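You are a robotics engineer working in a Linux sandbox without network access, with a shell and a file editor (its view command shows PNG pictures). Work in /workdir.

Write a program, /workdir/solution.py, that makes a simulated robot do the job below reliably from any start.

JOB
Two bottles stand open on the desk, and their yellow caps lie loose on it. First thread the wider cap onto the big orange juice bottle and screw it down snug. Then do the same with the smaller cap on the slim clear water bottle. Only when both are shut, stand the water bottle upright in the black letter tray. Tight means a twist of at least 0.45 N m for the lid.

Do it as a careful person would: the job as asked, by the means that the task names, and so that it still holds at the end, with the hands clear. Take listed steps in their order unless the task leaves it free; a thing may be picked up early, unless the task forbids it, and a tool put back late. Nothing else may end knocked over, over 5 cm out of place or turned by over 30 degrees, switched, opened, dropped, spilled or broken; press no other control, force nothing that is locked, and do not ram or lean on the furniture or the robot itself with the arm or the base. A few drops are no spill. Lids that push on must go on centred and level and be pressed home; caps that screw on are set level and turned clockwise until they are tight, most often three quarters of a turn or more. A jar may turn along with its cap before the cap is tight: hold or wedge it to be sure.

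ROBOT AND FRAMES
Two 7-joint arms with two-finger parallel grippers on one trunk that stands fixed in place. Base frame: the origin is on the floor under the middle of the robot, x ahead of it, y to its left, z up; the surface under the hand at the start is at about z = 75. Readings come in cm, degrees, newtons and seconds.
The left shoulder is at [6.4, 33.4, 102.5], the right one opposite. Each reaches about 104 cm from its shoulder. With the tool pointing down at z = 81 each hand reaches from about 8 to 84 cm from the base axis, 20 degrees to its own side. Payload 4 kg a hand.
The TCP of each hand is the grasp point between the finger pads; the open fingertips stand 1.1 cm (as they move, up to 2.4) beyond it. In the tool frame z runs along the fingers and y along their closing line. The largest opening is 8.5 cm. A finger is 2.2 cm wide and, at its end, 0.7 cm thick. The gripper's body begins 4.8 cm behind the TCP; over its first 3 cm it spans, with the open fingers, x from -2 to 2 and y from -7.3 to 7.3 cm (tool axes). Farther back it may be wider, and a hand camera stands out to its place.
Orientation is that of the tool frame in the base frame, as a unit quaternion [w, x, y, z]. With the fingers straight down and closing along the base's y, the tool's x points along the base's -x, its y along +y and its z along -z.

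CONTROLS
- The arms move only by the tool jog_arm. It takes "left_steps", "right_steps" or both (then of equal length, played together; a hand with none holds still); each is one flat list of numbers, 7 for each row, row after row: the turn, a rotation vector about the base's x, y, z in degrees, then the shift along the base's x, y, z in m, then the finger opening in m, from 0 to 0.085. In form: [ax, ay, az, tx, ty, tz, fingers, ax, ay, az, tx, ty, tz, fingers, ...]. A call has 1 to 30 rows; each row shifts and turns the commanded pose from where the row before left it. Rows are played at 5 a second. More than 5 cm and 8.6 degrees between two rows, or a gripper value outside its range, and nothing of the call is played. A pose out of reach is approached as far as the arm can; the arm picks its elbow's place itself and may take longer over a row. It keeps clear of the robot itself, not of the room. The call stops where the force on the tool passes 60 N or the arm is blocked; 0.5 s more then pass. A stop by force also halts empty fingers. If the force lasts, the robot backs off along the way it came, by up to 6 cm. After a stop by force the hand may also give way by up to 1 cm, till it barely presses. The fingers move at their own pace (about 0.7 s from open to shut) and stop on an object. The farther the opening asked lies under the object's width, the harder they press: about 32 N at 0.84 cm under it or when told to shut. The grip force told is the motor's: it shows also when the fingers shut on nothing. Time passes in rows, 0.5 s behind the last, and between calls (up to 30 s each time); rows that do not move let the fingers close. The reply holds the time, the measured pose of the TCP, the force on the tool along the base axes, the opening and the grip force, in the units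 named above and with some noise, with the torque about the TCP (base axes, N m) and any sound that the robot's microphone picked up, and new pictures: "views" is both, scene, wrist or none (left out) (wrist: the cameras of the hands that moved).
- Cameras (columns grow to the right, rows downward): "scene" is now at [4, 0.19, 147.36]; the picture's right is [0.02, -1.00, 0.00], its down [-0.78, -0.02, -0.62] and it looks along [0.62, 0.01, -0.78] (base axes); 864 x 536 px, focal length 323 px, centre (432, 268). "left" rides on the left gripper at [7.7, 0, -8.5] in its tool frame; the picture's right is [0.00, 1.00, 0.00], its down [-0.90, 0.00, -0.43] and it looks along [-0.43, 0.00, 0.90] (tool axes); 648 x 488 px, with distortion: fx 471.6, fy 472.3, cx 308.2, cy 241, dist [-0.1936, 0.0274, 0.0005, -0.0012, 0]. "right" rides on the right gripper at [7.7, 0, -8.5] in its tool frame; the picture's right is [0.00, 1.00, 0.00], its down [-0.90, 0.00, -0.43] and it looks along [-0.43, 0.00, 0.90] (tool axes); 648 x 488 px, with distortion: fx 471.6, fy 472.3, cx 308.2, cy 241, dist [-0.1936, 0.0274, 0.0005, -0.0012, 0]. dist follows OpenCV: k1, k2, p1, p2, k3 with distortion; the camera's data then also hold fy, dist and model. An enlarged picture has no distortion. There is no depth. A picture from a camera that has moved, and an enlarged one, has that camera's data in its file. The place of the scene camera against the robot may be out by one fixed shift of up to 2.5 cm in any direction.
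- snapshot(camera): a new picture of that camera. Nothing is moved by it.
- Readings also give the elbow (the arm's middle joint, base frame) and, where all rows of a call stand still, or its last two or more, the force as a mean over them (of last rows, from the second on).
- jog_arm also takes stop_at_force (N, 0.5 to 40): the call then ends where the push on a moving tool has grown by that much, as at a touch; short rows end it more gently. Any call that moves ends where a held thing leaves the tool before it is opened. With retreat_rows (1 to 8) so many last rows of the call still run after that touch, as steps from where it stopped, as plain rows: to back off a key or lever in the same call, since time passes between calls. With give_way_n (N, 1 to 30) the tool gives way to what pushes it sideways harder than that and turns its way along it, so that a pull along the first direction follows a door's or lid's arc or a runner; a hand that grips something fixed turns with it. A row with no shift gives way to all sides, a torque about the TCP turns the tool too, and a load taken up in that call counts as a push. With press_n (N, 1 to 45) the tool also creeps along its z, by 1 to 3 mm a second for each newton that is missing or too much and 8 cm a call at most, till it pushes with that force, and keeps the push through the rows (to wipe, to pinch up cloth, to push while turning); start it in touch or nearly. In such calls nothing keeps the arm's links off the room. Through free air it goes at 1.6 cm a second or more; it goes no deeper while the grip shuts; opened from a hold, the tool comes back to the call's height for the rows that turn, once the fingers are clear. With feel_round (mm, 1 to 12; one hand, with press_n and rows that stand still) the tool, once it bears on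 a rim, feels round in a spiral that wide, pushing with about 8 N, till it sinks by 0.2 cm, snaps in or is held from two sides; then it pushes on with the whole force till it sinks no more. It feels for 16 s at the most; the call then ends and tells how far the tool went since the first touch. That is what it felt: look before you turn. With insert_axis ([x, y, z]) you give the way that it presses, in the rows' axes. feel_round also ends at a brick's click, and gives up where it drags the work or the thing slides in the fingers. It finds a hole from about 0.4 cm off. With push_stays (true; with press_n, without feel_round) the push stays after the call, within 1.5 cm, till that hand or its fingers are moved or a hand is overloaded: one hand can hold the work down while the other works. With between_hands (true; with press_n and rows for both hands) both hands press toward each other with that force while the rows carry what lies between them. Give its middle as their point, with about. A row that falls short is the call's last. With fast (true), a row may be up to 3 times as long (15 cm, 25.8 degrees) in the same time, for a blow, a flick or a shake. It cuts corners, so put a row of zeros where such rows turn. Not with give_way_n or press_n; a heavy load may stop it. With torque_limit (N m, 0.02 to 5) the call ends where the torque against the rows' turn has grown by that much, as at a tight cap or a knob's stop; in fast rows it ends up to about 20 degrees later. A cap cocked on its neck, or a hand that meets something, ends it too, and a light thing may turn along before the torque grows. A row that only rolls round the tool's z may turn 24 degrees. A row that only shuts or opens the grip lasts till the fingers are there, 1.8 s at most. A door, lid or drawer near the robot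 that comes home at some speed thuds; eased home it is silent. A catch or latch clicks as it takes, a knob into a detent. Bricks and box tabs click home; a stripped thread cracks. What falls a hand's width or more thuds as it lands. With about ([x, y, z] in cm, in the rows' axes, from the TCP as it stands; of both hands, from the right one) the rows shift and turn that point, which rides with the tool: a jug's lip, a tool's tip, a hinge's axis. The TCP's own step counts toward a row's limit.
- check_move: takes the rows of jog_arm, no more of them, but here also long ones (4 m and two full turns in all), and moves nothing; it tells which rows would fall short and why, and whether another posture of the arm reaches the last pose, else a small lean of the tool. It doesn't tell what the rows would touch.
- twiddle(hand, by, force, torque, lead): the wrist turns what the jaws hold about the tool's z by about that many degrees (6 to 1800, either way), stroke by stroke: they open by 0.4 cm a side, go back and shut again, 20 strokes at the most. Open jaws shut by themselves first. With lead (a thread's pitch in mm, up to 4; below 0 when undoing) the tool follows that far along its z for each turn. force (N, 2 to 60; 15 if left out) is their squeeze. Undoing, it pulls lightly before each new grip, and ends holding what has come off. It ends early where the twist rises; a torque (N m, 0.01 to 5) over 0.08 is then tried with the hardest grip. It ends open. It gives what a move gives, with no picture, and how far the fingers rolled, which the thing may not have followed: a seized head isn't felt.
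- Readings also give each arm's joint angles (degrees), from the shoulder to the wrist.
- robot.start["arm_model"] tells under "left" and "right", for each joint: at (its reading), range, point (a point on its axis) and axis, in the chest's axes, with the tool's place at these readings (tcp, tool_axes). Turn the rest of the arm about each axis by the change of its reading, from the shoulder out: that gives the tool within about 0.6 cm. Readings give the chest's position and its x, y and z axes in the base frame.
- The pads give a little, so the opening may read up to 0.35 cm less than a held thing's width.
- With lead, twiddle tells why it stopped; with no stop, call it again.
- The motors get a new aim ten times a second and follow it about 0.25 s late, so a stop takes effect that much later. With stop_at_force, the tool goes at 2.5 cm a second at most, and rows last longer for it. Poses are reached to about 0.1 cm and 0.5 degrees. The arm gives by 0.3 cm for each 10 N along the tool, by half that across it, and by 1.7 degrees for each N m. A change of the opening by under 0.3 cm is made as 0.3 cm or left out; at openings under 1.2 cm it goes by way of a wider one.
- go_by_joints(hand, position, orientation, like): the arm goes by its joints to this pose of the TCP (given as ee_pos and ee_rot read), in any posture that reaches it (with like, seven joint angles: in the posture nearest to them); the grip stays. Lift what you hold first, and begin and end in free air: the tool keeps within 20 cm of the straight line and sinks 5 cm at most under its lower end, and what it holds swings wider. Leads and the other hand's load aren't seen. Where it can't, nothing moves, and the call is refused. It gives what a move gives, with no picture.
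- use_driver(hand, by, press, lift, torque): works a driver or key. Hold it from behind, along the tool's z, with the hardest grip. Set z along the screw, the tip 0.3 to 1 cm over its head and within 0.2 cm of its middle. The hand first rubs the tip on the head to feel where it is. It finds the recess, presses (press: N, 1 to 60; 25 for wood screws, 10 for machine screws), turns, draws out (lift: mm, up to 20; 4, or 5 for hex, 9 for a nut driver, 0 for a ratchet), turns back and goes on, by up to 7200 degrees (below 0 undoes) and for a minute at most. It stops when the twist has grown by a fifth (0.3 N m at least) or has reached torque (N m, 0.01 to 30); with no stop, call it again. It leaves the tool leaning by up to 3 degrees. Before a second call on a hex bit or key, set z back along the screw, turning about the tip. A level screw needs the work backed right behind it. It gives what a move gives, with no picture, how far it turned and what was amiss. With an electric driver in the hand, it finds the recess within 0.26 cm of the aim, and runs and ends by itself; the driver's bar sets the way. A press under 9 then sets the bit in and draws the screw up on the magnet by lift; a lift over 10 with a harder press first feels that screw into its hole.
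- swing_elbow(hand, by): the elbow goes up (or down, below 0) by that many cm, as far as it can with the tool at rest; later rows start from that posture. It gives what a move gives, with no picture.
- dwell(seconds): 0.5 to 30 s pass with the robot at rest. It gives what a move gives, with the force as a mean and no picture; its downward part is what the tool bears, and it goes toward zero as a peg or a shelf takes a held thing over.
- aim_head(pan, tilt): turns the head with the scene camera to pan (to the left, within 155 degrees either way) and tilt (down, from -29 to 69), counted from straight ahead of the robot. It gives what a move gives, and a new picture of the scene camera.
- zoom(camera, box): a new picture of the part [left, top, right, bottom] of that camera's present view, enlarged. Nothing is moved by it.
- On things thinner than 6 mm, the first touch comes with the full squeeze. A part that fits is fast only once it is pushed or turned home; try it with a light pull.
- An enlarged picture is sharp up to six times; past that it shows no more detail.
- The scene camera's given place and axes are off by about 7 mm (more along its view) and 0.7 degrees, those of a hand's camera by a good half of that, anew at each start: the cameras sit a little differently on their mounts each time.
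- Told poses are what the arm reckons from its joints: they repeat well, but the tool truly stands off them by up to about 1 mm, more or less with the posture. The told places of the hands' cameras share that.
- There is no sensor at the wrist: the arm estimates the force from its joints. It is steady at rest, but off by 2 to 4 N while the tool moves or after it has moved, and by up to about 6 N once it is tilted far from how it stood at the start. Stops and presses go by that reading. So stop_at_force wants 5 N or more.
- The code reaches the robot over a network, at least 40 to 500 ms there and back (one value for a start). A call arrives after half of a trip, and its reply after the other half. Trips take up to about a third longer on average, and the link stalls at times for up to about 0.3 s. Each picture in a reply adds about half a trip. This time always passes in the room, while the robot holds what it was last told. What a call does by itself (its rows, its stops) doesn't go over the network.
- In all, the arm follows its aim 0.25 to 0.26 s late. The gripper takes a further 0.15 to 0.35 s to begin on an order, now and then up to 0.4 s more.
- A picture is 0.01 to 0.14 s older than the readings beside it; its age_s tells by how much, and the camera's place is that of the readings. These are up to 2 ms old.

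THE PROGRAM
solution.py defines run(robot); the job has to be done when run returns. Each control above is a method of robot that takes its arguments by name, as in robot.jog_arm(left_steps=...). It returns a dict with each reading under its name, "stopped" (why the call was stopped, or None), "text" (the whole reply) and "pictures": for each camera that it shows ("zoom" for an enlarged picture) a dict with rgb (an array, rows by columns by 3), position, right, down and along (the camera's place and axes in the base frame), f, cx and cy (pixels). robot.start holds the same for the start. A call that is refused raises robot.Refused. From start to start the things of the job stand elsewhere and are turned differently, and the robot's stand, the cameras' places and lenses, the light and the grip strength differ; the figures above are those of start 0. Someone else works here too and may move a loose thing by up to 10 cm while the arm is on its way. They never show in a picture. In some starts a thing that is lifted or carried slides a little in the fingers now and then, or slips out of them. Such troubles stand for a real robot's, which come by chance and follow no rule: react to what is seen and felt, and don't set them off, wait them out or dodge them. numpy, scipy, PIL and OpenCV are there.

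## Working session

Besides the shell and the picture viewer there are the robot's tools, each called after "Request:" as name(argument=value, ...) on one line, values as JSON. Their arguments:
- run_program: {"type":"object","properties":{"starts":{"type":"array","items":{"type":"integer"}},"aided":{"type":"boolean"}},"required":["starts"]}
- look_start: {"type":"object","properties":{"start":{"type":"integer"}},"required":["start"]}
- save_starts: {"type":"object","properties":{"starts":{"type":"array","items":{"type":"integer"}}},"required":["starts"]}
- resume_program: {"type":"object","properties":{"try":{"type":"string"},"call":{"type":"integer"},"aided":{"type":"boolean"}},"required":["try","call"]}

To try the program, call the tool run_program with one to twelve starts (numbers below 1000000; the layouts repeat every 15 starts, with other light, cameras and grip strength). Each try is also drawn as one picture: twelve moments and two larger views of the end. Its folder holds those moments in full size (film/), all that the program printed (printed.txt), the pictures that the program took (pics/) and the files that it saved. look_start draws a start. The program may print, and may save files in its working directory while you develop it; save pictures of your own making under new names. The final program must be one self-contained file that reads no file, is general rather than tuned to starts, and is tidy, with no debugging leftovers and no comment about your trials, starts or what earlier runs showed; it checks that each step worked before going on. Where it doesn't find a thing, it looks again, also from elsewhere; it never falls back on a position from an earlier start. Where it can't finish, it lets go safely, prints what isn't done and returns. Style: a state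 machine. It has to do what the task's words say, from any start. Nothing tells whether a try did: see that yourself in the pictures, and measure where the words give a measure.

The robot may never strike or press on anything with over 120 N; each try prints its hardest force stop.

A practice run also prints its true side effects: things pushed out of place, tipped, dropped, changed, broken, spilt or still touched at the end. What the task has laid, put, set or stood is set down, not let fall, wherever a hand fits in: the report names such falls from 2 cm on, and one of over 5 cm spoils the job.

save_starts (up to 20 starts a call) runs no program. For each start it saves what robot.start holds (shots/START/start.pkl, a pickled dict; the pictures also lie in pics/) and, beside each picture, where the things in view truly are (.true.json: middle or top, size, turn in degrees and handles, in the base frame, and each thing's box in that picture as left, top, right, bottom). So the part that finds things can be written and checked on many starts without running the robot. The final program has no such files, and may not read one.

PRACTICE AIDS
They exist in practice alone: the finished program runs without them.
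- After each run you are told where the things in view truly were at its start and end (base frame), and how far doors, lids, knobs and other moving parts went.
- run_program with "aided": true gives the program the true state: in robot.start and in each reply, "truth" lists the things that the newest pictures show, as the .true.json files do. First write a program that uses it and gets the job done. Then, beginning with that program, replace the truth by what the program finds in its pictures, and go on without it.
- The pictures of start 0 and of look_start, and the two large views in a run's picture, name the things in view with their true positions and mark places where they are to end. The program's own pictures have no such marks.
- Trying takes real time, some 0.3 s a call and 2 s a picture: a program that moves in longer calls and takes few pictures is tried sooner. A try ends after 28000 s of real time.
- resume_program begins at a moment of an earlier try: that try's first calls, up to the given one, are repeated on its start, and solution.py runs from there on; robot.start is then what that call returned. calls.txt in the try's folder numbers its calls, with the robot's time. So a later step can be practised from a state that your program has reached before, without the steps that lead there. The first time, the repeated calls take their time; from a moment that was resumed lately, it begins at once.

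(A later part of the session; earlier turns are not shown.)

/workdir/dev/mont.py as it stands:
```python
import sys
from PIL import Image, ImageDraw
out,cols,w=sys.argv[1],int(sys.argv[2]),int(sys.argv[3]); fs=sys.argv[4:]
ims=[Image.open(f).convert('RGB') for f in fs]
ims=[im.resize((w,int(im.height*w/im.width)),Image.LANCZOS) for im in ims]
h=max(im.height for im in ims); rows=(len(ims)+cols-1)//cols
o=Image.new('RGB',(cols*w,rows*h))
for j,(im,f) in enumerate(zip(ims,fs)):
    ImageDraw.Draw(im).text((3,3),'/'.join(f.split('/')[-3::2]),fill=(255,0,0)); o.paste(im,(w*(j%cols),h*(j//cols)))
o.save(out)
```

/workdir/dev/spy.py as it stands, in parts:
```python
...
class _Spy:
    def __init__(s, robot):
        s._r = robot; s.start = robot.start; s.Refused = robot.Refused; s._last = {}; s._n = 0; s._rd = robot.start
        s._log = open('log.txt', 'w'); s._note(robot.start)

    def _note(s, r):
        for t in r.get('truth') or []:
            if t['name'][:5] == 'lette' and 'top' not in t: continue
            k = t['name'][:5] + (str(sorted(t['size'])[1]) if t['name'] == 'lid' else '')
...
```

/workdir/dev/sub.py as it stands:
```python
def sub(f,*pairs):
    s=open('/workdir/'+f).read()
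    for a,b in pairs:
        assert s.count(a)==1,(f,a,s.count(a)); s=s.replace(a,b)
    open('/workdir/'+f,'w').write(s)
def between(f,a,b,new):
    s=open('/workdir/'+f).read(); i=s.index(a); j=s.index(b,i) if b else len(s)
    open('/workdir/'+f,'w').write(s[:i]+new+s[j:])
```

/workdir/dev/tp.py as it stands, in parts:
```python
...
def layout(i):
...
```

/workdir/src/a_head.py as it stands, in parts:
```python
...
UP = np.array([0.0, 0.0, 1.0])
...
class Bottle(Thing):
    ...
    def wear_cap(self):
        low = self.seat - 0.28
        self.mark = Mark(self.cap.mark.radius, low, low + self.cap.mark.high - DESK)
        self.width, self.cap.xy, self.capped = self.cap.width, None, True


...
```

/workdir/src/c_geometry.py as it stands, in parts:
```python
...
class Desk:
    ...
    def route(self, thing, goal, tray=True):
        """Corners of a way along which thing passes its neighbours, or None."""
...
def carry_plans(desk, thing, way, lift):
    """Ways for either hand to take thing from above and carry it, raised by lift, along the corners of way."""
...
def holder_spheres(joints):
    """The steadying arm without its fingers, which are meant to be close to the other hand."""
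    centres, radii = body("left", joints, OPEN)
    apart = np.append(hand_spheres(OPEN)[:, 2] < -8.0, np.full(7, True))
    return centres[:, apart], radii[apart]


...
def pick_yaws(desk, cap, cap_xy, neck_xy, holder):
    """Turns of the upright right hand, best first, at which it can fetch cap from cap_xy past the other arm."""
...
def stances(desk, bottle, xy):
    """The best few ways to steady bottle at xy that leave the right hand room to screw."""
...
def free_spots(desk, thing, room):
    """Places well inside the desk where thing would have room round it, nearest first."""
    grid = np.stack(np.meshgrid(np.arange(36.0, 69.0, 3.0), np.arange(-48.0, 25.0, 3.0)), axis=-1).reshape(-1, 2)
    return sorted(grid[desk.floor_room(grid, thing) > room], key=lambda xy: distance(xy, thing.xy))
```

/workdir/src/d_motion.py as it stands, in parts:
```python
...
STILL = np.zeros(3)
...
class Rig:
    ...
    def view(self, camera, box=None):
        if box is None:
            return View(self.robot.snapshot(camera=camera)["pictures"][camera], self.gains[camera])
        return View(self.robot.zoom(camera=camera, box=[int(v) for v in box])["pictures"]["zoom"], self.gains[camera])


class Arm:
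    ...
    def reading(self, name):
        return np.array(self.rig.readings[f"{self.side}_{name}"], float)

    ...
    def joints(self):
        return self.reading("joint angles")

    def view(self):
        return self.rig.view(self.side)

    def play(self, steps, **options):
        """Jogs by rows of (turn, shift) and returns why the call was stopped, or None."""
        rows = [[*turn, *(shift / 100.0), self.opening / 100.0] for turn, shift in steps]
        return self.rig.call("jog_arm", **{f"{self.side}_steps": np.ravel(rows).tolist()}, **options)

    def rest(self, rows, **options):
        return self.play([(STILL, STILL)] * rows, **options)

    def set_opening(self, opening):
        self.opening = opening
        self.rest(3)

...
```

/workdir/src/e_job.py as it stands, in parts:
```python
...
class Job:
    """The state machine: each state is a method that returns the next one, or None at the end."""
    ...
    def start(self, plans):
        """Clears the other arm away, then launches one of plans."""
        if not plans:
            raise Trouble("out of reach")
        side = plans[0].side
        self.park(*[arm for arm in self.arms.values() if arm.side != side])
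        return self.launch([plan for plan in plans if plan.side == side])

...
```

```bash
cd /workdir && cat > dev/t.py <<'E'
exec(open('dev/tp.py').read().split("if __name__")[0])
d,J,W=layout(10); J.wear_cap()
J.xy=np.array([41.98,-7.08]);W.xy=np.array([29.96,7.36]);W.cap.xy=np.array([34.39,-5.16])
st=stances(d,W,W.xy); cap=W.cap
for p in st[:5]: print(p.yaw,p.merit,p.joints[-1],len(pick_yaws(d,cap,cap.xy,W.xy,holder_spheres(p.joints[-1]))))
for spot in free_spots(d,cap,9.0)[:40]:
    n=len(pick_yaws(d,cap,spot,W.xy,holder_spheres(st[0].joints[-1])))
    if n<14: continue
    way=d.route(cap,spot)
    print(spot,way)
    for lift in (2.5,26):
        cp=carry_plans(d,cap,way,lift)
        for p in cp[:8]: print(lift,p.side,p.merit,p.pose[0],p.pose[1][:,2].round(2)*100,p.joints[0])
    break
E
python3 dev/t.py
```

```text
-108 63.74285025132242 [-20.  50. -20. 128. -61.  66. -10.] 0
-108 62.46759076367782 [ -5.  48.   0. 128. -66.  79.  -3.] 0
-120 62.44209143667206 [-35.  64. -52. 117. -31.  54. -43.] 0
-120 61.457226438427284 [-26.  56. -37. 117. -43.  63. -30.] 0
-132 57.87199795350309 [-28.  65. -51. 107. -24.  66. -49.] 0
[ 36. -24.] [array([34., -5.]), array([ 33., -11.]), array([ 36., -24.])]
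2.5 left 15.990704806225267 [ 34.  -5. 111.] [ 57.   7. -82.] [ 28.  34. -82.  88.  65. 103.  66.]
2.5 left 13.99150447573366 [ 34.  -5. 111.] [ 57.   7. -82.] [  28.   34.  -82.   88. -115. -103. -114.]
2.5 left 10.392587262900935 [ 34.  -5. 111.] [ 57.   7. -82.] [-152.  -34.   98.   88.   65.  103.   66.]
26 left 15.99070480622527 [ 34.  -5. 111.] [ 57.   7. -82.] [ 28.  34. -82.  88.  65. 103.  66.]
26 left 13.991504475733628 [ 34.  -5. 111.] [ 57.   7. -82.] [  28.   34.  -82.   88. -115. -103. -114.]
26 left 10.392587262900935 [ 34.  -5. 111.] [ 57.   7. -82.] [-152.  -34.   98.   88.   65.  103.   66.]
```

View /workdir/runs/017_start10/film.png

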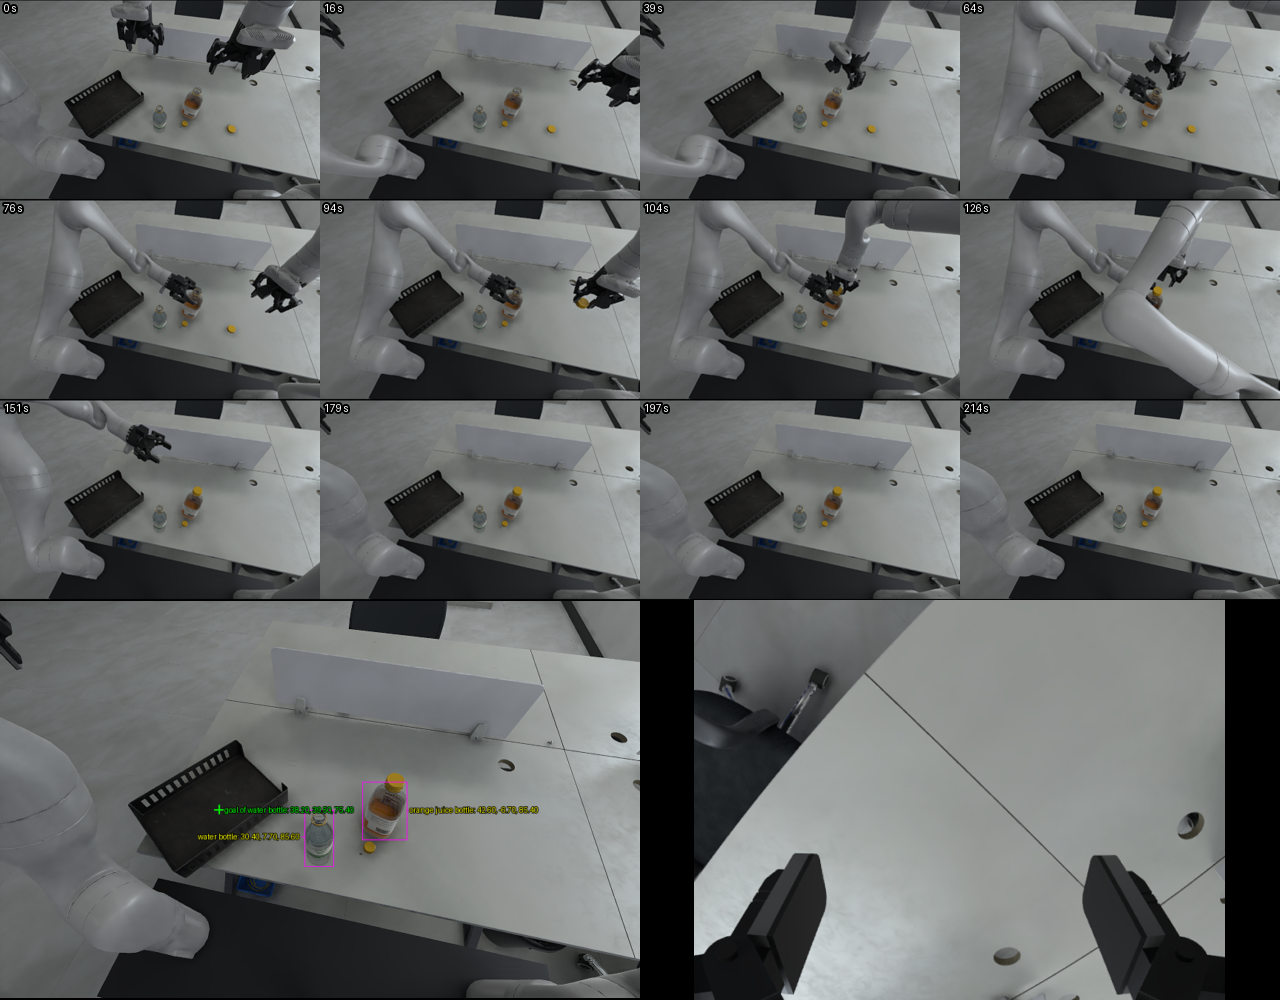

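```bash
cd /workdir && for s in 016_start0 017_start11 017_start7; do echo == $s; awk '/screw_down/{f=1} /let_go|recover/{f=0} f' runs/$s/log.txt | sed -E 's/ q=\[[^]]*\]//; s/jog_arm //; s/\|\|.*//' | cut -c1-200; done
```

```text
== 016_start0
== 017_start11
>>> [178 s] screw_down [ 46.26 -35.26] [48.05 -2.48] [35.41 -9.84]
#74 {'press_n': 8, 'torque_limit': 0.3} t=185.4 right n=28 p=[46.09, -35.3, 97.16] g=4.0/30.3 F=[1.9, -5.8, 8.6] Tz=-0.03 (l [46.17, -35.3, 91.63] 5.73 Fz=17.5 Tz=-0.14)
      truth #74 lid4.1 [46.1, -35.1, 95.5] yaw 23.0 tilt 0
#75 {'press_n': 8, 'torque_limit': 0.3} t=187.3 right n=7 p=[46.04, -35.18, 97.14] g=4.0/30.2 F=[-0.4, 0.8, -1.2] Tz=-0.54 (l [46.26, -35.37, 91.64] 5.7 Fz=18.1 Tz=0.1) 
      truth #75 orang [46.2, -35.0, 85.4] yaw 115.0 tilt 0
      truth #75 lid4.1 [46.2, -35.1, 95.4] yaw -9.0 tilt 0
>>> turned 256 z -0.3 stopped in row 6 (right hand): the torque grew by the amount asked; the commande
>>> [187 s] tighten [ 46.26 -35.26] [48.05 -2.48] [35.41 -9.84]
#76 {} t=189.1 right n=3 p=[46.03, -35.17, 97.17] g=5.31/0.0 F=[0.4, -1.1, -0.3] Tz=-0.08 (l [46.28, -35.38, 91.64] 5.7 Fz=16.7 Tz=-0.27)
#77 {} t=193.7 right n=14 p=[46.04, -35.15, 97.15] g=5.31/0.0 F=[-0.3, -0.1, -1.7] Tz=-0.07 (l [46.28, -35.39, 91.64] 5.7 Fz=17.0 Tz=-0.54)
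#78 {} t=196.0 right n=3 p=[46.15, -35.25, 97.18] g=4.0/30.1 F=[2.2, -1.7, -0.7] Tz=-0.1 (l [46.25, -35.41, 91.65] 5.7 Fz=17.9 Tz=-0.36)
#79 {} t=197.4 right n=3 p=[46.14, -35.28, 97.18] g=4.0/30.6 F=[2.5, -3.5, 0.8] Tz=0.28 (l [46.25, -35.46, 91.63] 5.7 Fz=17.4 Tz=-0.66)
#80 {} t=198.8 right n=3 p=[46.08, -35.27, 97.16] g=4.0/31.0 F=[0.6, -3.2, -2.7] Tz=0.28 (l [46.19, -35.54, 91.65] 5.63 Fz=17.3 Tz=-0.65)
      truth #80 orang [46.1, -35.1, 85.4] yaw 111.0 tilt 0
      truth #80 lid4.1 [46.1, -35.1, 95.4] yaw -14.0 tilt 0
#81 {} t=200.3 right n=3 p=[46.02, -35.2, 97.16] g=4.03/30.2 F=[0.3, -1.5, -1.7] Tz=0.28 (l [46.16, -35.55, 91.67] 5.6 Fz=18.0 Tz=-0.5)
#82 {} t=201.7 right n=3 p=[46.01, -35.17, 97.16] g=4.03/30.8 F=[0.2, -0.3, -0.2] Tz=0.45 (l [46.16, -35.54, 91.67] 5.57 Fz=17.7 Tz=-0.67)
      truth #82 lid4.1 [46.1, -35.0, 95.4] yaw -20.0 tilt 0
#83 {} t=203.1 right n=3 p=[46.01, -35.16, 97.16] g=4.03/30.5 F=[0.5, -0.9, 0.5] Tz=0.36 (l [46.17, -35.53, 91.67] 5.57 Fz=17.5 Tz=-0.71)
#84 {} t=204.6 right n=3 p=[46.02, -35.13, 97.14] g=4.03/31.4 F=[-0.1, 0.5, 2.3] Tz=0.59 (l [46.18, -35.53, 91.67] 5.57 Fz=17.2 Tz=-0.78)
      truth #84 orang [46.1, -35.0, 85.4] yaw 107.0 tilt 0
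      truth #84 lid4.1 [46.1, -35.0, 95.4] yaw -26.0 tilt 0
#85 {} t=206.1 right n=3 p=[46.04, -35.15, 97.14] g=4.03/30.7 F=[0.1, 1.4, 0.3] Tz=0.7 (l [46.22, -35.57, 91.68] 5.57 Fz=17.1 Tz=-0.99)
#86 {} t=207.5 right n=3 p=[46.04, -35.14, 97.14] g=4.03/30.7 F=[0.6, -0.8, 1.0] Tz=0.52 (l [46.22, -35.57, 91.68] 5.57 Fz=17.1 Tz=-0.98)
      truth #86 lid4.1 [46.1, -35.0, 95.4] yaw -31.0 tilt 0
#87 {} t=208.9 right n=3 p=[46.03, -35.13, 97.14] g=4.03/30.4 F=[0.1, 0.1, -1.1] Tz=0.66 (l [46.22, -35.57, 91.68] 5.57 Fz=17.2 Tz=-0.99)
#88 {} t=210.4 right n=3 p=[46.01, -35.16, 97.12] g=4.03/31.0 F=[0.4, -2.0, 0.5] Tz=0.77 (l [46.22, -35.58, 91.71] 5.5 Fz=17.9 Tz=-1.09)
      truth #88 lid4.1 [46.1, -35.0, 95.4] yaw -35.0 tilt 0
#89 {} t=211.8 right n=3 p=[46.01, -35.13, 97.12] g=4.03/31.0 F=[-1.9, -1.9, 0.5] Tz=0.72 (l [46.22, -35.57, 91.72] 5.5 Fz=17.9 Tz=-1.06)
>>> twists [0.28 0.28 0.28 0.45 0.36 0.59 0.7  0.52 0.66 0.77 0.72] holder gap 5.5 [ 4.1  0.9 17.9]
>>> [333 s] screw_down [ 46.26 -35.26] [47.79 -2.86]
#138 {'press_n': 8, 'torque_limit': 0.3} t=340.9 right n=28 p=[47.73, -2.8, 97.89] g=3.17/30.8 F=[1.9, -3.3, 6.0] Tz=-0.1 (l [47.71, -2.68, 92.7] 4.0 Fz=20.2 Tz=-0.53)
      truth #138 lid3.2 [47.7, -2.7, 96.1] yaw -50.0 tilt 0
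#139 {'press_n': 8, 'torque_limit': 0.3} t=342.9 right n=10 p=[47.67, -2.84, 97.84] g=3.17/30.7 F=[0.8, -1.1, 0.4] Tz=-0.45 (l [47.69, -2.72, 92.7] 4.0 Fz=20.1 Tz=0.43) 
      truth #139 lid3.2 [47.7, -2.8, 96.0] yaw -87.0 tilt 0
>>> turned 262 z -0.28 stopped in row 6 (right hand): the torque grew by the amount asked; the commande
>>> [343 s] tighten [ 46.26 -35.26] [47.79 -2.86]
#140 {} t=344.4 right n=3 p=[47.71, -2.82, 97.85] g=3.17/31.2 F=[0.1, -1.4, 1.1] Tz=0.16 (l [47.74, -2.7, 92.7] 4.0 Fz=21.4 Tz=-0.33)
#141 {} t=345.8 right n=3 p=[47.7, -2.8, 97.84] g=3.17/31.2 F=[1.0, -1.4, -0.1] Tz=0.3 (l [47.74, -2.7, 92.7] 4.0 Fz=21.3 Tz=-0.55)
      truth #141 lid3.2 [47.7, -2.7, 96.0] yaw -92.0 tilt 0
#142 {} t=347.2 right n=3 p=[47.72, -2.81, 97.83] g=3.17/30.8 F=[1.4, -2.6, -0.5] Tz=0.3 (l [47.75, -2.7, 92.7] 4.0 Fz=21.0 Tz=-0.55)
#143 {} t=348.6 right n=3 p=[47.72, -2.8, 97.83] g=3.14/30.9 F=[1.0, -2.3, -0.3] Tz=0.34 (l [47.75, -2.7, 92.7] 4.0 Fz=20.7 Tz=-0.52)
      truth #143 lid3.2 [47.7, -2.7, 96.0] yaw -96.0 tilt 0
#144 {} t=350.2 right n=3 p=[47.73, -2.79, 97.83] g=3.14/31.1 F=[0.2, -1.7, -0.9] Tz=0.34 (l [47.75, -2.72, 92.7] 4.0 Fz=21.1 Tz=-0.56)
#145 {} t=351.6 right n=3 p=[47.74, -2.8, 97.84] g=3.14/30.7 F=[1.3, -1.7, -0.6] Tz=0.38 (l [47.76, -2.8, 92.7] 4.0 Fz=20.8 Tz=-0.57)
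      truth #145 water [47.8, -2.8, 85.7] yaw -19.0 tilt 0
      truth #145 lid3.2 [47.8, -2.8, 96.0] yaw -100.0 tilt 0
#146 {} t=353.0 right n=3 p=[47.72, -2.8, 97.84] g=3.14/30.7 F=[2.2, 0.4, -0.5] Tz=0.36 (l [47.73, -2.85, 92.7] 4.0 Fz=20.7 Tz=-0.7)
#147 {} t=354.4 right n=3 p=[47.72, -2.8, 97.84] g=3.14/30.5 F=[1.7, -0.7, 0.5] Tz=0.3 (l [47.7, -2.95, 92.73] 4.0 Fz=20.4 Tz=-0.73)
#148 {} t=355.8 right n=3 p=[47.73, -2.85, 97.83] g=3.14/30.8 F=[1.7, -1.5, -0.9] Tz=0.34 (l [47.69, -3.04, 92.71] 3.97 Fz=19.5 Tz=-0.67)
      truth #148 water [47.7, -2.9, 85.7] yaw -24.0 tilt 0
      truth #148 lid3.2 [47.7, -2.9, 96.0] yaw -105.0 tilt 0
#149 {} t=357.5 right n=3 p=[47.68, -2.82, 97.84] g=3.14/30.5 F=[-0.7, -1.4, -0.6] Tz=0.38 (l [47.59, -3.08, 92.72] 3.97 Fz=19.7 Tz=-0.94)
#150 {} t=358.9 right n=3 p=[47.7, -2.76, 97.84] g=3.14/30.8 F=[-2.5, -0.9, -0.4] Tz=0.61 (l [47.6, -3.04, 92.73] 3.97 Fz=20.3 Tz=-1.02)
      truth #150 water [47.6, -2.8, 85.7] yaw -28.0 tilt 0
      truth #150 lid3.2 [47.7, -2.8, 96.0] yaw -109.0 tilt 0
#151 {} t=360.3 right n=3 p=[47.7, -2.69, 97.85] g=3.14/31.0 F=[-2.1, 1.3, 0.0] Tz=0.48 (l [47.59, -3.06, 92.72] 4.0 Fz=20.2 Tz=-0.97)
#152 {} t=361.8 right n=3 p=[47.7, -2.6, 97.87] g=3.14/30.6 F=[-2.4, 2.5, -0.4] Tz=0.37 (l [47.61, -3.06, 92.72] 4.0 Fz=19.8 Tz=-0.83)
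      truth #152 water [47.7, -2.7, 85.7] yaw -33.0 tilt 0
      truth #152 lid3.2 [47.7, -2.7, 96.0] yaw -114.0 tilt 0
>>> twists [0.16 0.3  0.3  0.34 0.34 0.38 0.36 0.3  0.34 0.38 0.61 0.48 0.37] holder gap 4.0 [ 1.9 -1.2 19.8]
>>> tighten: the small cap doesn't get tight
== 017_start7
>>> [130 s] screw_down [49.59  1.5 ] [60.66  4.51] [34.8  -4.92]
#55 {'press_n': 8, 'torque_limit': 0.3} t=136.8 right n=28 p=[49.54, 1.48, 97.16] g=4.05/42.5 F=[-2.1, -0.1, 8.8] Tz=0.19 (l [49.63, 1.53, 91.14] 6.36 Fz=10.5 Tz=1.11)
      truth #55 lid4.1 [49.6, 1.5, 95.5] yaw -137.0 tilt 0
#56 {'press_n': 8, 'torque_limit': 0.3} t=138.8 right n=10 p=[49.58, 1.47, 97.12] g=4.05/42.6 F=[0.2, -1.4, -1.5] Tz=-0.22 (l [49.63, 1.51, 91.14] 6.36 Fz=13.1 Tz=1.68) 
      truth #56 lid4.1 [49.6, 1.4, 95.4] yaw -170.0 tilt 0
>>> turned 256 z -0.32 stopped in row 6 (right hand): the torque grew by the amount asked; the commande
>>> [139 s] tighten [49.59  1.5 ] [60.66  4.51] [34.8  -4.92]
#57 {} t=140.3 right n=3 p=[49.57, 1.49, 97.13] g=4.05/42.7 F=[-0.3, -1.9, -2.2] Tz=0.47 (l [49.61, 1.53, 91.14] 6.36 Fz=11.2 Tz=0.86)
#58 {} t=141.8 right n=3 p=[49.57, 1.51, 97.12] g=4.05/42.7 F=[0.6, -2.5, -1.7] Tz=0.84 (l [49.62, 1.54, 91.15] 6.36 Fz=12.1 Tz=0.58)
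#59 {} t=143.4 right n=3 p=[49.57, 1.49, 97.12] g=4.05/42.6 F=[1.4, -2.2, -1.8] Tz=0.88 (l [49.62, 1.53, 91.15] 6.36 Fz=12.4 Tz=0.51)
      truth #59 lid4.1 [49.5, 1.5, 95.4] yaw -177.0 tilt 0
>>> twists [0.47 0.84 0.88] holder gap 6.36 [-4.8  2.  12.4]
```

```bash
cd /workdir && cat > dev/x_press.py <<'E'

def run(robot):
    job = Job(robot)
    hand, holder = job.right, job.left
    hand.opening = holder.opening = 0.0
    for press in (20, 32):
        for k in range(7):
            hand.play([(-1.0 * UP, STILL)] * 3 + [(STILL, STILL)] * 2, press_n=press, push_stays=True)
            hand.view()
            print(press, hand.reading("wrist_torque")[2], hand.reading("wrist_force"), holder.reading("wrist_torque")[2], holder.reading("wrist_force"), hand.yaw)
    hand.rest(8, press_n=1)
    hand.set_opening(5.5)
    for k in range(4):
        hand.rest(3); print(hand.reading("wrist_torque")[2], holder.reading("wrist_torque")[2])
E
cat > dev/bx.sh <<'E'
#!/bin/sh
cd /workdir
cat src/a_head.py src/b_vision.py src/c_geometry.py src/d_motion.py src/e_job.py $1 dev/spy.py > solution.py
E
chmod +x dev/bx.sh; dev/bx.sh dev/x_press.py; sed -n '136,142p' runs/017_start11/calls.txt | cut -c1-150
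```

```text
136 328.6 s jog_arm
137 333.4 s jog_arm
138 340.9 s jog_arm
139 342.9 s jog_arm
140 344.4 s jog_arm
141 345.8 s jog_arm
142 347.2 s jog_arm
```

Request:
resume_program(try="017_start11", call=139, aided=true)

```text
start 11: the program crashed; ended at 350 s after 2 calls; force stops 0; side effects: water is still touched; water/cap is still touched; picture: runs/018_start11/film.png
truly, at the start (base frame, cm): orange juice bottle middle [46.0, -35.1, 85.4], turned 122.0 degrees; water bottle middle [47.6, -2.7, 85.6], turned -16.0 degrees; letter tray top [48.4, 38.0, 75.4], turned 87.0 degrees; lid middle [37.0, -34.0, 75.7], turned 90.0 degrees; lid middle [35.0, -10.0, 75.6], turned 90.0 degrees
truly, at the end (base frame, cm): orange juice bottle middle [46.0, -35.1, 85.4], turned 106.0 degrees; water bottle middle [47.7, -2.7, 85.7], turned -17.0 degrees; letter tray top [48.4, 38.0, 75.4], turned 87.0 degrees; lid middle [47.7, -2.7, 96.0], turned -90.0 degrees; lid middle [46.0, -35.1, 95.4], turned -34.0 degrees; letter tray middle [48.4, 38.0, 78.2], turned 87.0 degrees
Traceback (most recent call last):
  File "solution.py", line 1118, in run
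    _run(spy)
    ~~~~^^^^^
  File "solution.py", line 1066, in run
    hand.view()
    ~~~~~~~~~^^
  File "solution.py", line 618, in view
    return self.rig.view(self.side)
           ~~~~~~~~~~~~~^^^^^^^^^^^
  File "solution.py", line 583, in view
    return View(self.robot.snapshot(camera=camera)["pictures"][camera], self.gains[camera])
                                                                        ~~~~~~~~~~^^^^^^^^
KeyError: 'right'
```

```bash
cd /workdir && python3 - <<'E'
import sys; sys.path.insert(0,'dev')
from sub import *
sub('dev/x_press.py',("            hand.view()\n","            robot.snapshot(camera='right')\n"))
s=open('dev/spy.py').read()
if 'pictures' not in s:
    s=s.replace("        s._log = open('log.txt', 'w'); s._note(robot.start)\n","""        s._log = open('log.txt', 'w'); s._note(robot.start)
        s.start = dict(s.start); s.start['pictures'] = dict(s.start.get('pictures') or {})
        for c in ('scene', 'left', 'right'):
            if c not in s.start['pictures']: s.start['pictures'][c] = robot.snapshot(camera=c)['pictures'][c]
""")
    open('dev/spy.py','w').write(s)
E
dev/bx.sh dev/x_press.py; head -16 dev/spy.py
```

```text
# ---- dev only: log truth and calls
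_run = run


class _Spy:
    def __init__(s, robot):
        s._r = robot; s.start = robot.start; s.Refused = robot.Refused; s._last = {}; s._n = 0; s._rd = robot.start
        s._log = open('log.txt', 'w'); s._note(robot.start)
        s.start = dict(s.start); s.start['pictures'] = dict(s.start.get('pictures') or {})
        for c in ('scene', 'left', 'right'):
            if c not in s.start['pictures']: s.start['pictures'][c] = robot.snapshot(camera=c)['pictures'][c]

    def _note(s, r):
        for t in r.get('truth') or []:
```

Request:
resume_program(try="017_start11", call=139, aided=true)

```text
start 11: the program crashed; ended at 380 s after 30 calls; force stops 0; side effects: water is still touched; water/cap is still touched; picture: runs/019_start11/film.png
truly, at the start (base frame, cm): orange juice bottle middle [46.0, -35.1, 85.4], turned 122.0 degrees; water bottle middle [47.6, -2.7, 85.6], turned -16.0 degrees; letter tray top [48.4, 38.0, 75.4], turned 87.0 degrees; lid middle [37.0, -34.0, 75.7], turned 90.0 degrees; lid middle [35.0, -10.0, 75.6], turned 90.0 degrees
truly, at the end (base frame, cm): orange juice bottle middle [46.0, -35.1, 85.4], turned 106.0 degrees; water bottle middle [47.7, -2.7, 85.7], turned -18.0 degrees; letter tray top [48.4, 38.0, 75.4], turned 87.0 degrees; lid middle [47.7, -2.7, 96.0], turned -98.0 degrees; lid middle [46.0, -35.1, 95.4], turned -34.0 degrees; clamp jaw middle [87.0, 4.7, 76.1], slid to -0.0 (shut 0.0, open 3.2); letter tray middle [48.4, 38.0, 78.2], turned 87.0 degrees
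truly, parts that move: clamp jaw slides from 0 (shut) to 32 (open) mm: -0 at the start, -0 to -0 on the way, -0 at the end
20 0.18 [-6.3 -6.6 19.7] -0.4 [-0.1  5.3 20. ] -261.57130030027054
20 0.18 [-4.1 -6.2 20.3] -0.51 [ 0.5  5.5 19.7] -264.6572831560295
20 0.13 [-4.4 -5.8 19.4] -0.52 [ 0.   5.7 19.6] -267.82351849415784
20 0.25 [-3.9 -4.1 19.3] -0.46 [ 0.2  5.4 20.2] 89.50259718034198
20 0.34 [-4.9 -4.3 19.7] -0.36 [-0.6  6.1 20.5] 86.58912470069276
20 0.17 [-6.7 -3.3 19.9] -0.38 [ 0.5  6.5 20.6] 83.50629697606436
20 0.27 [-5.9 -4.4 20.5] -0.46 [ 0.2  5.9 19.8] 80.49851257611144
32 0.23 [-7.7 -6.3 32.8] -0.35 [ 0.4  5.8 20.3] 77.48355021631144
32 0.24 [-7.  -5.5 31.6] -0.38 [ 0.7  5.1 20.2] 74.62081860826558
32 0.23 [-6.4 -4.9 31.2] -0.36 [ 0.3  5.2 20. ] 71.18083775306354
32 0.31 [-5.6 -5.5 31.1] -0.3 [ 0.3  5.2 20. ] 68.54111085152132
32 0.06 [-5.5 -6.6 31. ] -0.28 [ 0.5  5.  19.7] 65.23320616427415
32 0.13 [-4.6 -5.6 32.3] -0.2 [ 0.3  4.7 20. ] 62.09066097639342
Traceback (most recent call last):
  File "solution.py", line 1121, in run
    _run(spy)
    ~~~~^^^^^
  File "solution.py", line 1065, in run
    hand.play([(-1.0 * UP, STILL)] * 3 + [(STILL, STILL)] * 2, press_n=press, push_stays=True)
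    ~~~~~~~~~^^^^^^^^^^^^^^^^^^^^^^^^^^^^^^^^^^^^^^^^^^^^^^^^^^^^^^^^^^^^^^^^^^^^^^^^^^^^^^^^^
  File "solution.py", line 623, in play
    return self.rig.call("jog_arm", **{f"{self.side}_steps": np.ravel(rows).tolist()}, **options)
           ~~~~~~~~~~~~~^^^^^^^^^^^^^^^^^^^^^^^^^^^^^^^^^^^^^^^^^^^^^^^^^^^^^^^^^^^^^^^^^^^^^^^^^
  File "solution.py", line 578, in call
    self.readings = getattr(self.robot, control)(**arguments)
                    ~~~~~~~~~~~~~~~~~~~~~~~~~~~~^^^^^^^^^^^^^
  File "solution.py", line 1112, in g
    s._log.write(m + '\n'); s._note(r); s._log.flush()
                            ~~~~~~~^^^
  File "solution.py", line 1092, in _note
    if o is None or np.abs(o[0] - p).max() > 0.15 or abs((o[1] - v[1] + 180) % 360 - 180) > 3 or (v[2] is not None and abs(o[2] - v[2]) > 1):
                                                          ~~~~~^~~~~~
TypeError: unsupported operand type(s) for -: 'NoneType' and 'NoneType'
```

```bash
cd /workdir && sed -E 's/ q=\[[^]]*\]//; s/jog_arm //' runs/019_start11/log.txt | grep -v '^>>>' | grep -v snapshot | cut -c1-330
```

```text
      truth #0 orang [46.0, -35.1, 85.4] yaw 106.0 tilt 0
      truth #0 water [47.7, -2.8, 85.7] yaw -16.0 tilt 0
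      truth #0 lette [48.4, 38.0, 75.4] yaw 87.0 tilt None
      truth #0 lid3.2 [47.7, -2.8, 96.0] yaw -88.0 tilt 0
      truth #0 lid4.1 [46.0, -35.1, 95.4] yaw -34.0 tilt 0
#1 {'press_n': 20, 'push_stays': True} t=350.4 right n=5 p=[47.7, -2.76, 97.86] g=3.17/30.7 F=[-6.3, -6.6, 19.7] Tz=0.18 (l [47.74, -2.7, 92.76] 3.97 Fz=20.0 Tz=-0.4)
#3 {'press_n': 20, 'push_stays': True} t=352.7 right n=5 p=[47.72, -2.75, 97.81] g=3.14/30.9 F=[-4.1, -6.2, 20.3] Tz=0.18 (l [47.75, -2.69, 92.76] 3.97 Fz=19.7 Tz=-0.51)
#5 {'press_n': 20, 'push_stays': True} t=354.9 right n=5 p=[47.71, -2.73, 97.77] g=3.14/30.7 F=[-4.4, -5.8, 19.4] Tz=0.13 (l [47.75, -2.69, 92.76] 3.97 Fz=19.6 Tz=-0.52)
#7 {'press_n': 20, 'push_stays': True} t=357.2 right n=5 p=[47.69, -2.7, 97.73] g=3.14/30.9 F=[-3.9, -4.1, 19.3] Tz=0.25 (l [47.74, -2.69, 92.75] 3.97 Fz=20.2 Tz=-0.46)
      truth #7 lid3.2 [47.7, -2.7, 96.0] yaw -92.0 tilt 0
#9 {'press_n': 20, 'push_stays': True} t=359.5 right n=5 p=[47.68, -2.67, 97.71] g=3.14/31.1 F=[-4.9, -4.3, 19.7] Tz=0.34 (l [47.73, -2.69, 92.75] 3.97 Fz=20.5 Tz=-0.36)
#11 {'press_n': 20, 'push_stays': True} t=361.8 right n=5 p=[47.71, -2.66, 97.69] g=3.14/30.5 F=[-6.7, -3.3, 19.9] Tz=0.17 (l [47.75, -2.69, 92.75] 3.97 Fz=20.6 Tz=-0.38)
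      truth #11 lid3.2 [47.7, -2.7, 96.0] yaw -96.0 tilt 0
#13 {'press_n': 20, 'push_stays': True} t=364.2 right n=5 p=[47.69, -2.66, 97.68] g=3.14/30.9 F=[-5.9, -4.4, 20.5] Tz=0.27 (l [47.74, -2.69, 92.75] 3.97 Fz=19.8 Tz=-0.46)
#15 {'press_n': 32, 'push_stays': True} t=366.6 right n=5 p=[47.73, -2.61, 97.63] g=3.17/31.0 F=[-7.7, -6.3, 32.8] Tz=0.23 (l [47.78, -2.68, 92.74] 3.97 Fz=20.3 Tz=-0.35)
#17 {'press_n': 32, 'push_stays': True} t=368.9 right n=5 p=[47.76, -2.58, 97.51] g=3.17/30.9 F=[-7.0, -5.5, 31.6] Tz=0.24 (l [47.78, -2.69, 92.74] 3.97 Fz=20.2 Tz=-0.38)
#19 {'press_n': 32, 'push_stays': True} t=371.2 right n=5 p=[47.77, -2.6, 97.39] g=3.17/31.1 F=[-6.4, -4.9, 31.2] Tz=0.23 (l [47.76, -2.7, 92.73] 3.97 Fz=20.0 Tz=-0.36)
#21 {'press_n': 32, 'push_stays': True} t=373.5 right n=5 p=[47.77, -2.57, 97.27] g=3.17/30.5 F=[-5.6, -5.5, 31.1] Tz=0.31 (l [47.76, -2.7, 92.73] 3.97 Fz=20.0 Tz=-0.3)
#23 {'press_n': 32, 'push_stays': True} t=375.7 right n=5 p=[47.82, -2.55, 97.15] g=3.17/30.5 F=[-5.5, -6.6, 31.0] Tz=0.06 (l [47.78, -2.7, 92.73] 3.97 Fz=19.7 Tz=-0.28)
#25 {'press_n': 32, 'push_stays': True} t=378.0 right n=5 p=[47.82, -2.53, 97.06] g=3.14/30.1 F=[-4.6, -5.6, 32.3] Tz=0.13 (l [47.78, -2.7, 92.73] 3.97 Fz=20.0 Tz=-0.2)
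      truth #26 clamp [87.0, 4.7, 76.1] yaw None tilt None
#27 {'press_n': 32, 'push_stays': True} t=380.3 right n=5 p=[47.83, -2.48, 96.97] g=3.14/31.2 F=[-2.3, -4.7, 30.9] Tz=0.07 (l [47.76, -2.71, 92.73] 3.97 Fz=19.1 Tz=0.03)
```

```bash
cd /workdir && ls runs/019_start11/pics | tail -8; python3 dev/mont.py /tmp/m.png 3 500 $(ls runs/019_start11/pics/*right.png | tail -13 | sed -n '1p;7p;13p')
```

```text
200_right.json
200_right.png
202_right.json
202_right.png
204_right.json
204_right.png
206_right.json
206_right.png
```

```bash
cd /workdir && for r in 008 009 010 011 012 013 014 015; do echo "== $r"; wc -l runs/${r}_start0/printed.txt; done; grep -il "twiddle" runs/*/calls.txt; tail -40 runs/012_start0/printed.txt | cut -c1-220
```

```text
== 008
20 runs/008_start0/printed.txt
== 009
4 runs/009_start0/printed.txt
== 010
1 runs/010_start0/printed.txt
== 011
48 runs/011_start0/printed.txt
== 012
52 runs/012_start0/printed.txt
== 013
29 runs/013_start0/printed.txt
== 014
14 runs/014_start0/printed.txt
== 015
25 runs/015_start0/printed.txt
4 [66.31, -33.4, 97.2] [-0.8, 0.2, -0.3] -0.4 0.62 ['stops so far: 1', 'stopped in row 5 (right hand): the torque grew by the amount asked; the commanded pose is now the measured one']
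3 Tz 0.32 L 0.01 6.52 91.17 5.4  ['stops so far: 1']
6 Tz 0.61 L 0.02 6.48 91.23 5.3  ['stops so far: 1']
9 Tz 0.51 L -0.12 6.29 91.42 5.0 [('orang', 55.0, 0), ('lid', -177.0, 0)] ['stops so far: 1']
12 Tz 0.43 L 0.0 6.08 91.59 8.1  ['stops so far: 1']
15 Tz 0.55 L -0.41 6.08 91.61 6.9  ['stops so far: 1']
18 Tz 0.72 L -0.51 6.08 91.61 7.0 [('orang', 52.0, 1), ('lid', 174.0, 1)] ['stops so far: 1']
21 Tz 0.74 L -0.59 6.08 91.61 7.1  ['stops so far: 1']
24 Tz 0.7 L -0.63 6.04 91.61 7.1  ['stops so far: 1']
27 Tz 0.85 L -0.62 6.04 91.62 7.2 [('orang', 51.0, 1), ('lid', 166.0, 1)] ['stops so far: 1']
30 Tz 0.95 L -0.66 6.04 91.64 7.9  ['stops so far: 1']
33 Tz 0.9 L -0.71 5.97 91.7 8.2  ['stops so far: 1']
36 Tz 0.73 L -0.28 5.87 91.82 7.7 [('orang', 45.0, 1), ('lid', 159.0, 1)] ['stops so far: 1']
open -0.15 0.43
[-11.05  28.77   6.44 103.1  -72.19  96.04 -45.12]
[172.1]  left p=[48.18 10.41 92.66] gap=8.51 gf=0.1 F=[-3.1, 1.8, 1.3] T=[0.36, -0.09, 0.43] q=[-8.0, 50.9, 3.5, 110.3, -77.3, 84.1, -18.3] stop=None
[175.5]  left p=[48.13 10.42 92.67] gap=4.08 gf=31.8 F=[-2.2, 1.8, 2.4] T=[0.59, -0.08, 0.38] q=[-8.1, 50.8, 3.4, 110.5, -77.4, 84.1, -18.0] stop=None
[178.1]  left p=[48.2  10.41 92.66] gap=4.08 gf=31.6 F=[-3.0, 2.4, 18.3] T=[0.66, 0.22, 0.35] q=[-8.1, 51.2, 3.3, 110.1, -77.3, 84.3, -18.2] stop=None
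["left joints allow a turn about the tool's z of: [310.0, -160.0]", 'stops so far: 1']
('water', [48.2, 10.4, 85.7], 63.0, 0)
["right joints allow a turn about the tool's z of: [340.0, -40.0]", 'stops so far: 1', "stopped in row 10 (right hand): the force on the tool changed by as much as was asked; the commanded pose now lies on the row's line
[189.2]  right p=[48.18 10.37 98.13] gap=3.12 gf=31.8 F=[-0.6, -2.6, 7.1] T=[-0.21, 0.03, 0.01] q=[41.3, 44.6, -10.6, 52.4, 7.4, 83.4, 140.1] stop=None
0 [48.21, 10.4, 98.05] [0.3, -2.6, 6.2] -0.05 0.36 ['stops so far: 1']
1 [48.23, 10.41, 97.99] [-2.2, -2.0, 8.0] -0.02 0.47 ['stops so far: 1']
2 [48.25, 10.37, 97.91] [-0.2, -0.1, 7.3] 0.13 0.47 ['stops so far: 1']
3 [48.23, 10.35, 97.83] [-2.1, -1.9, 7.8] 0.01 0.36 ['stops so far: 1']
4 [48.22, 10.33, 97.81] [1.2, -1.2, 1.5] -0.36 0.6 ['stops so far: 1', 'stopped in row 4 (right hand): the torque grew by the amount asked; the commanded pose is now the measured one']
3 Tz 0.4 L 0.14 4.01 92.71 3.2  ['stops so far: 1']
6 Tz 0.48 L 0.01 4.01 92.73 3.3  ['stops so far: 1']
9 Tz 0.38 L 0.01 4.01 92.75 3.5 [('water', 61.0, 0), ('lid', -178.0, 0)] ['stops so far: 1']
12 Tz 0.32 L -0.01 3.95 92.79 4.0  ['stops so far: 1']
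15 Tz 0.12 L 0.11 3.91 92.84 4.8  ['stops so far: 1']
18 Tz 0.27 L 0.38 3.84 92.9 5.2 [('water', 53.0, 0), ('lid', 174.0, 0)] ['stops so far: 1']
21 Tz 0.33 L 0.28 3.8 92.95 6.6  ['stops so far: 1']
24 Tz 0.37 L 0.09 3.76 92.97 7.2  ['stops so far: 1']
27 Tz 0.47 L 0.05 3.76 92.98 7.1 [('water', 48.0, 0), ('lid', 165.0, 0)] ['stops so far: 1']
30 Tz 0.55 L -0.08 3.72 93.0 7.1  ['stops so far: 1']
33 Tz 0.43 L 0.09 3.72 93.05 8.2  ['stops so far: 1']
36 Tz 0.39 L 0.15 3.69 93.09 9.0 [('water', 40.0, 0), ('lid', 156.0, 0)] ['stops so far: 1']
open -0.16 0.26
```

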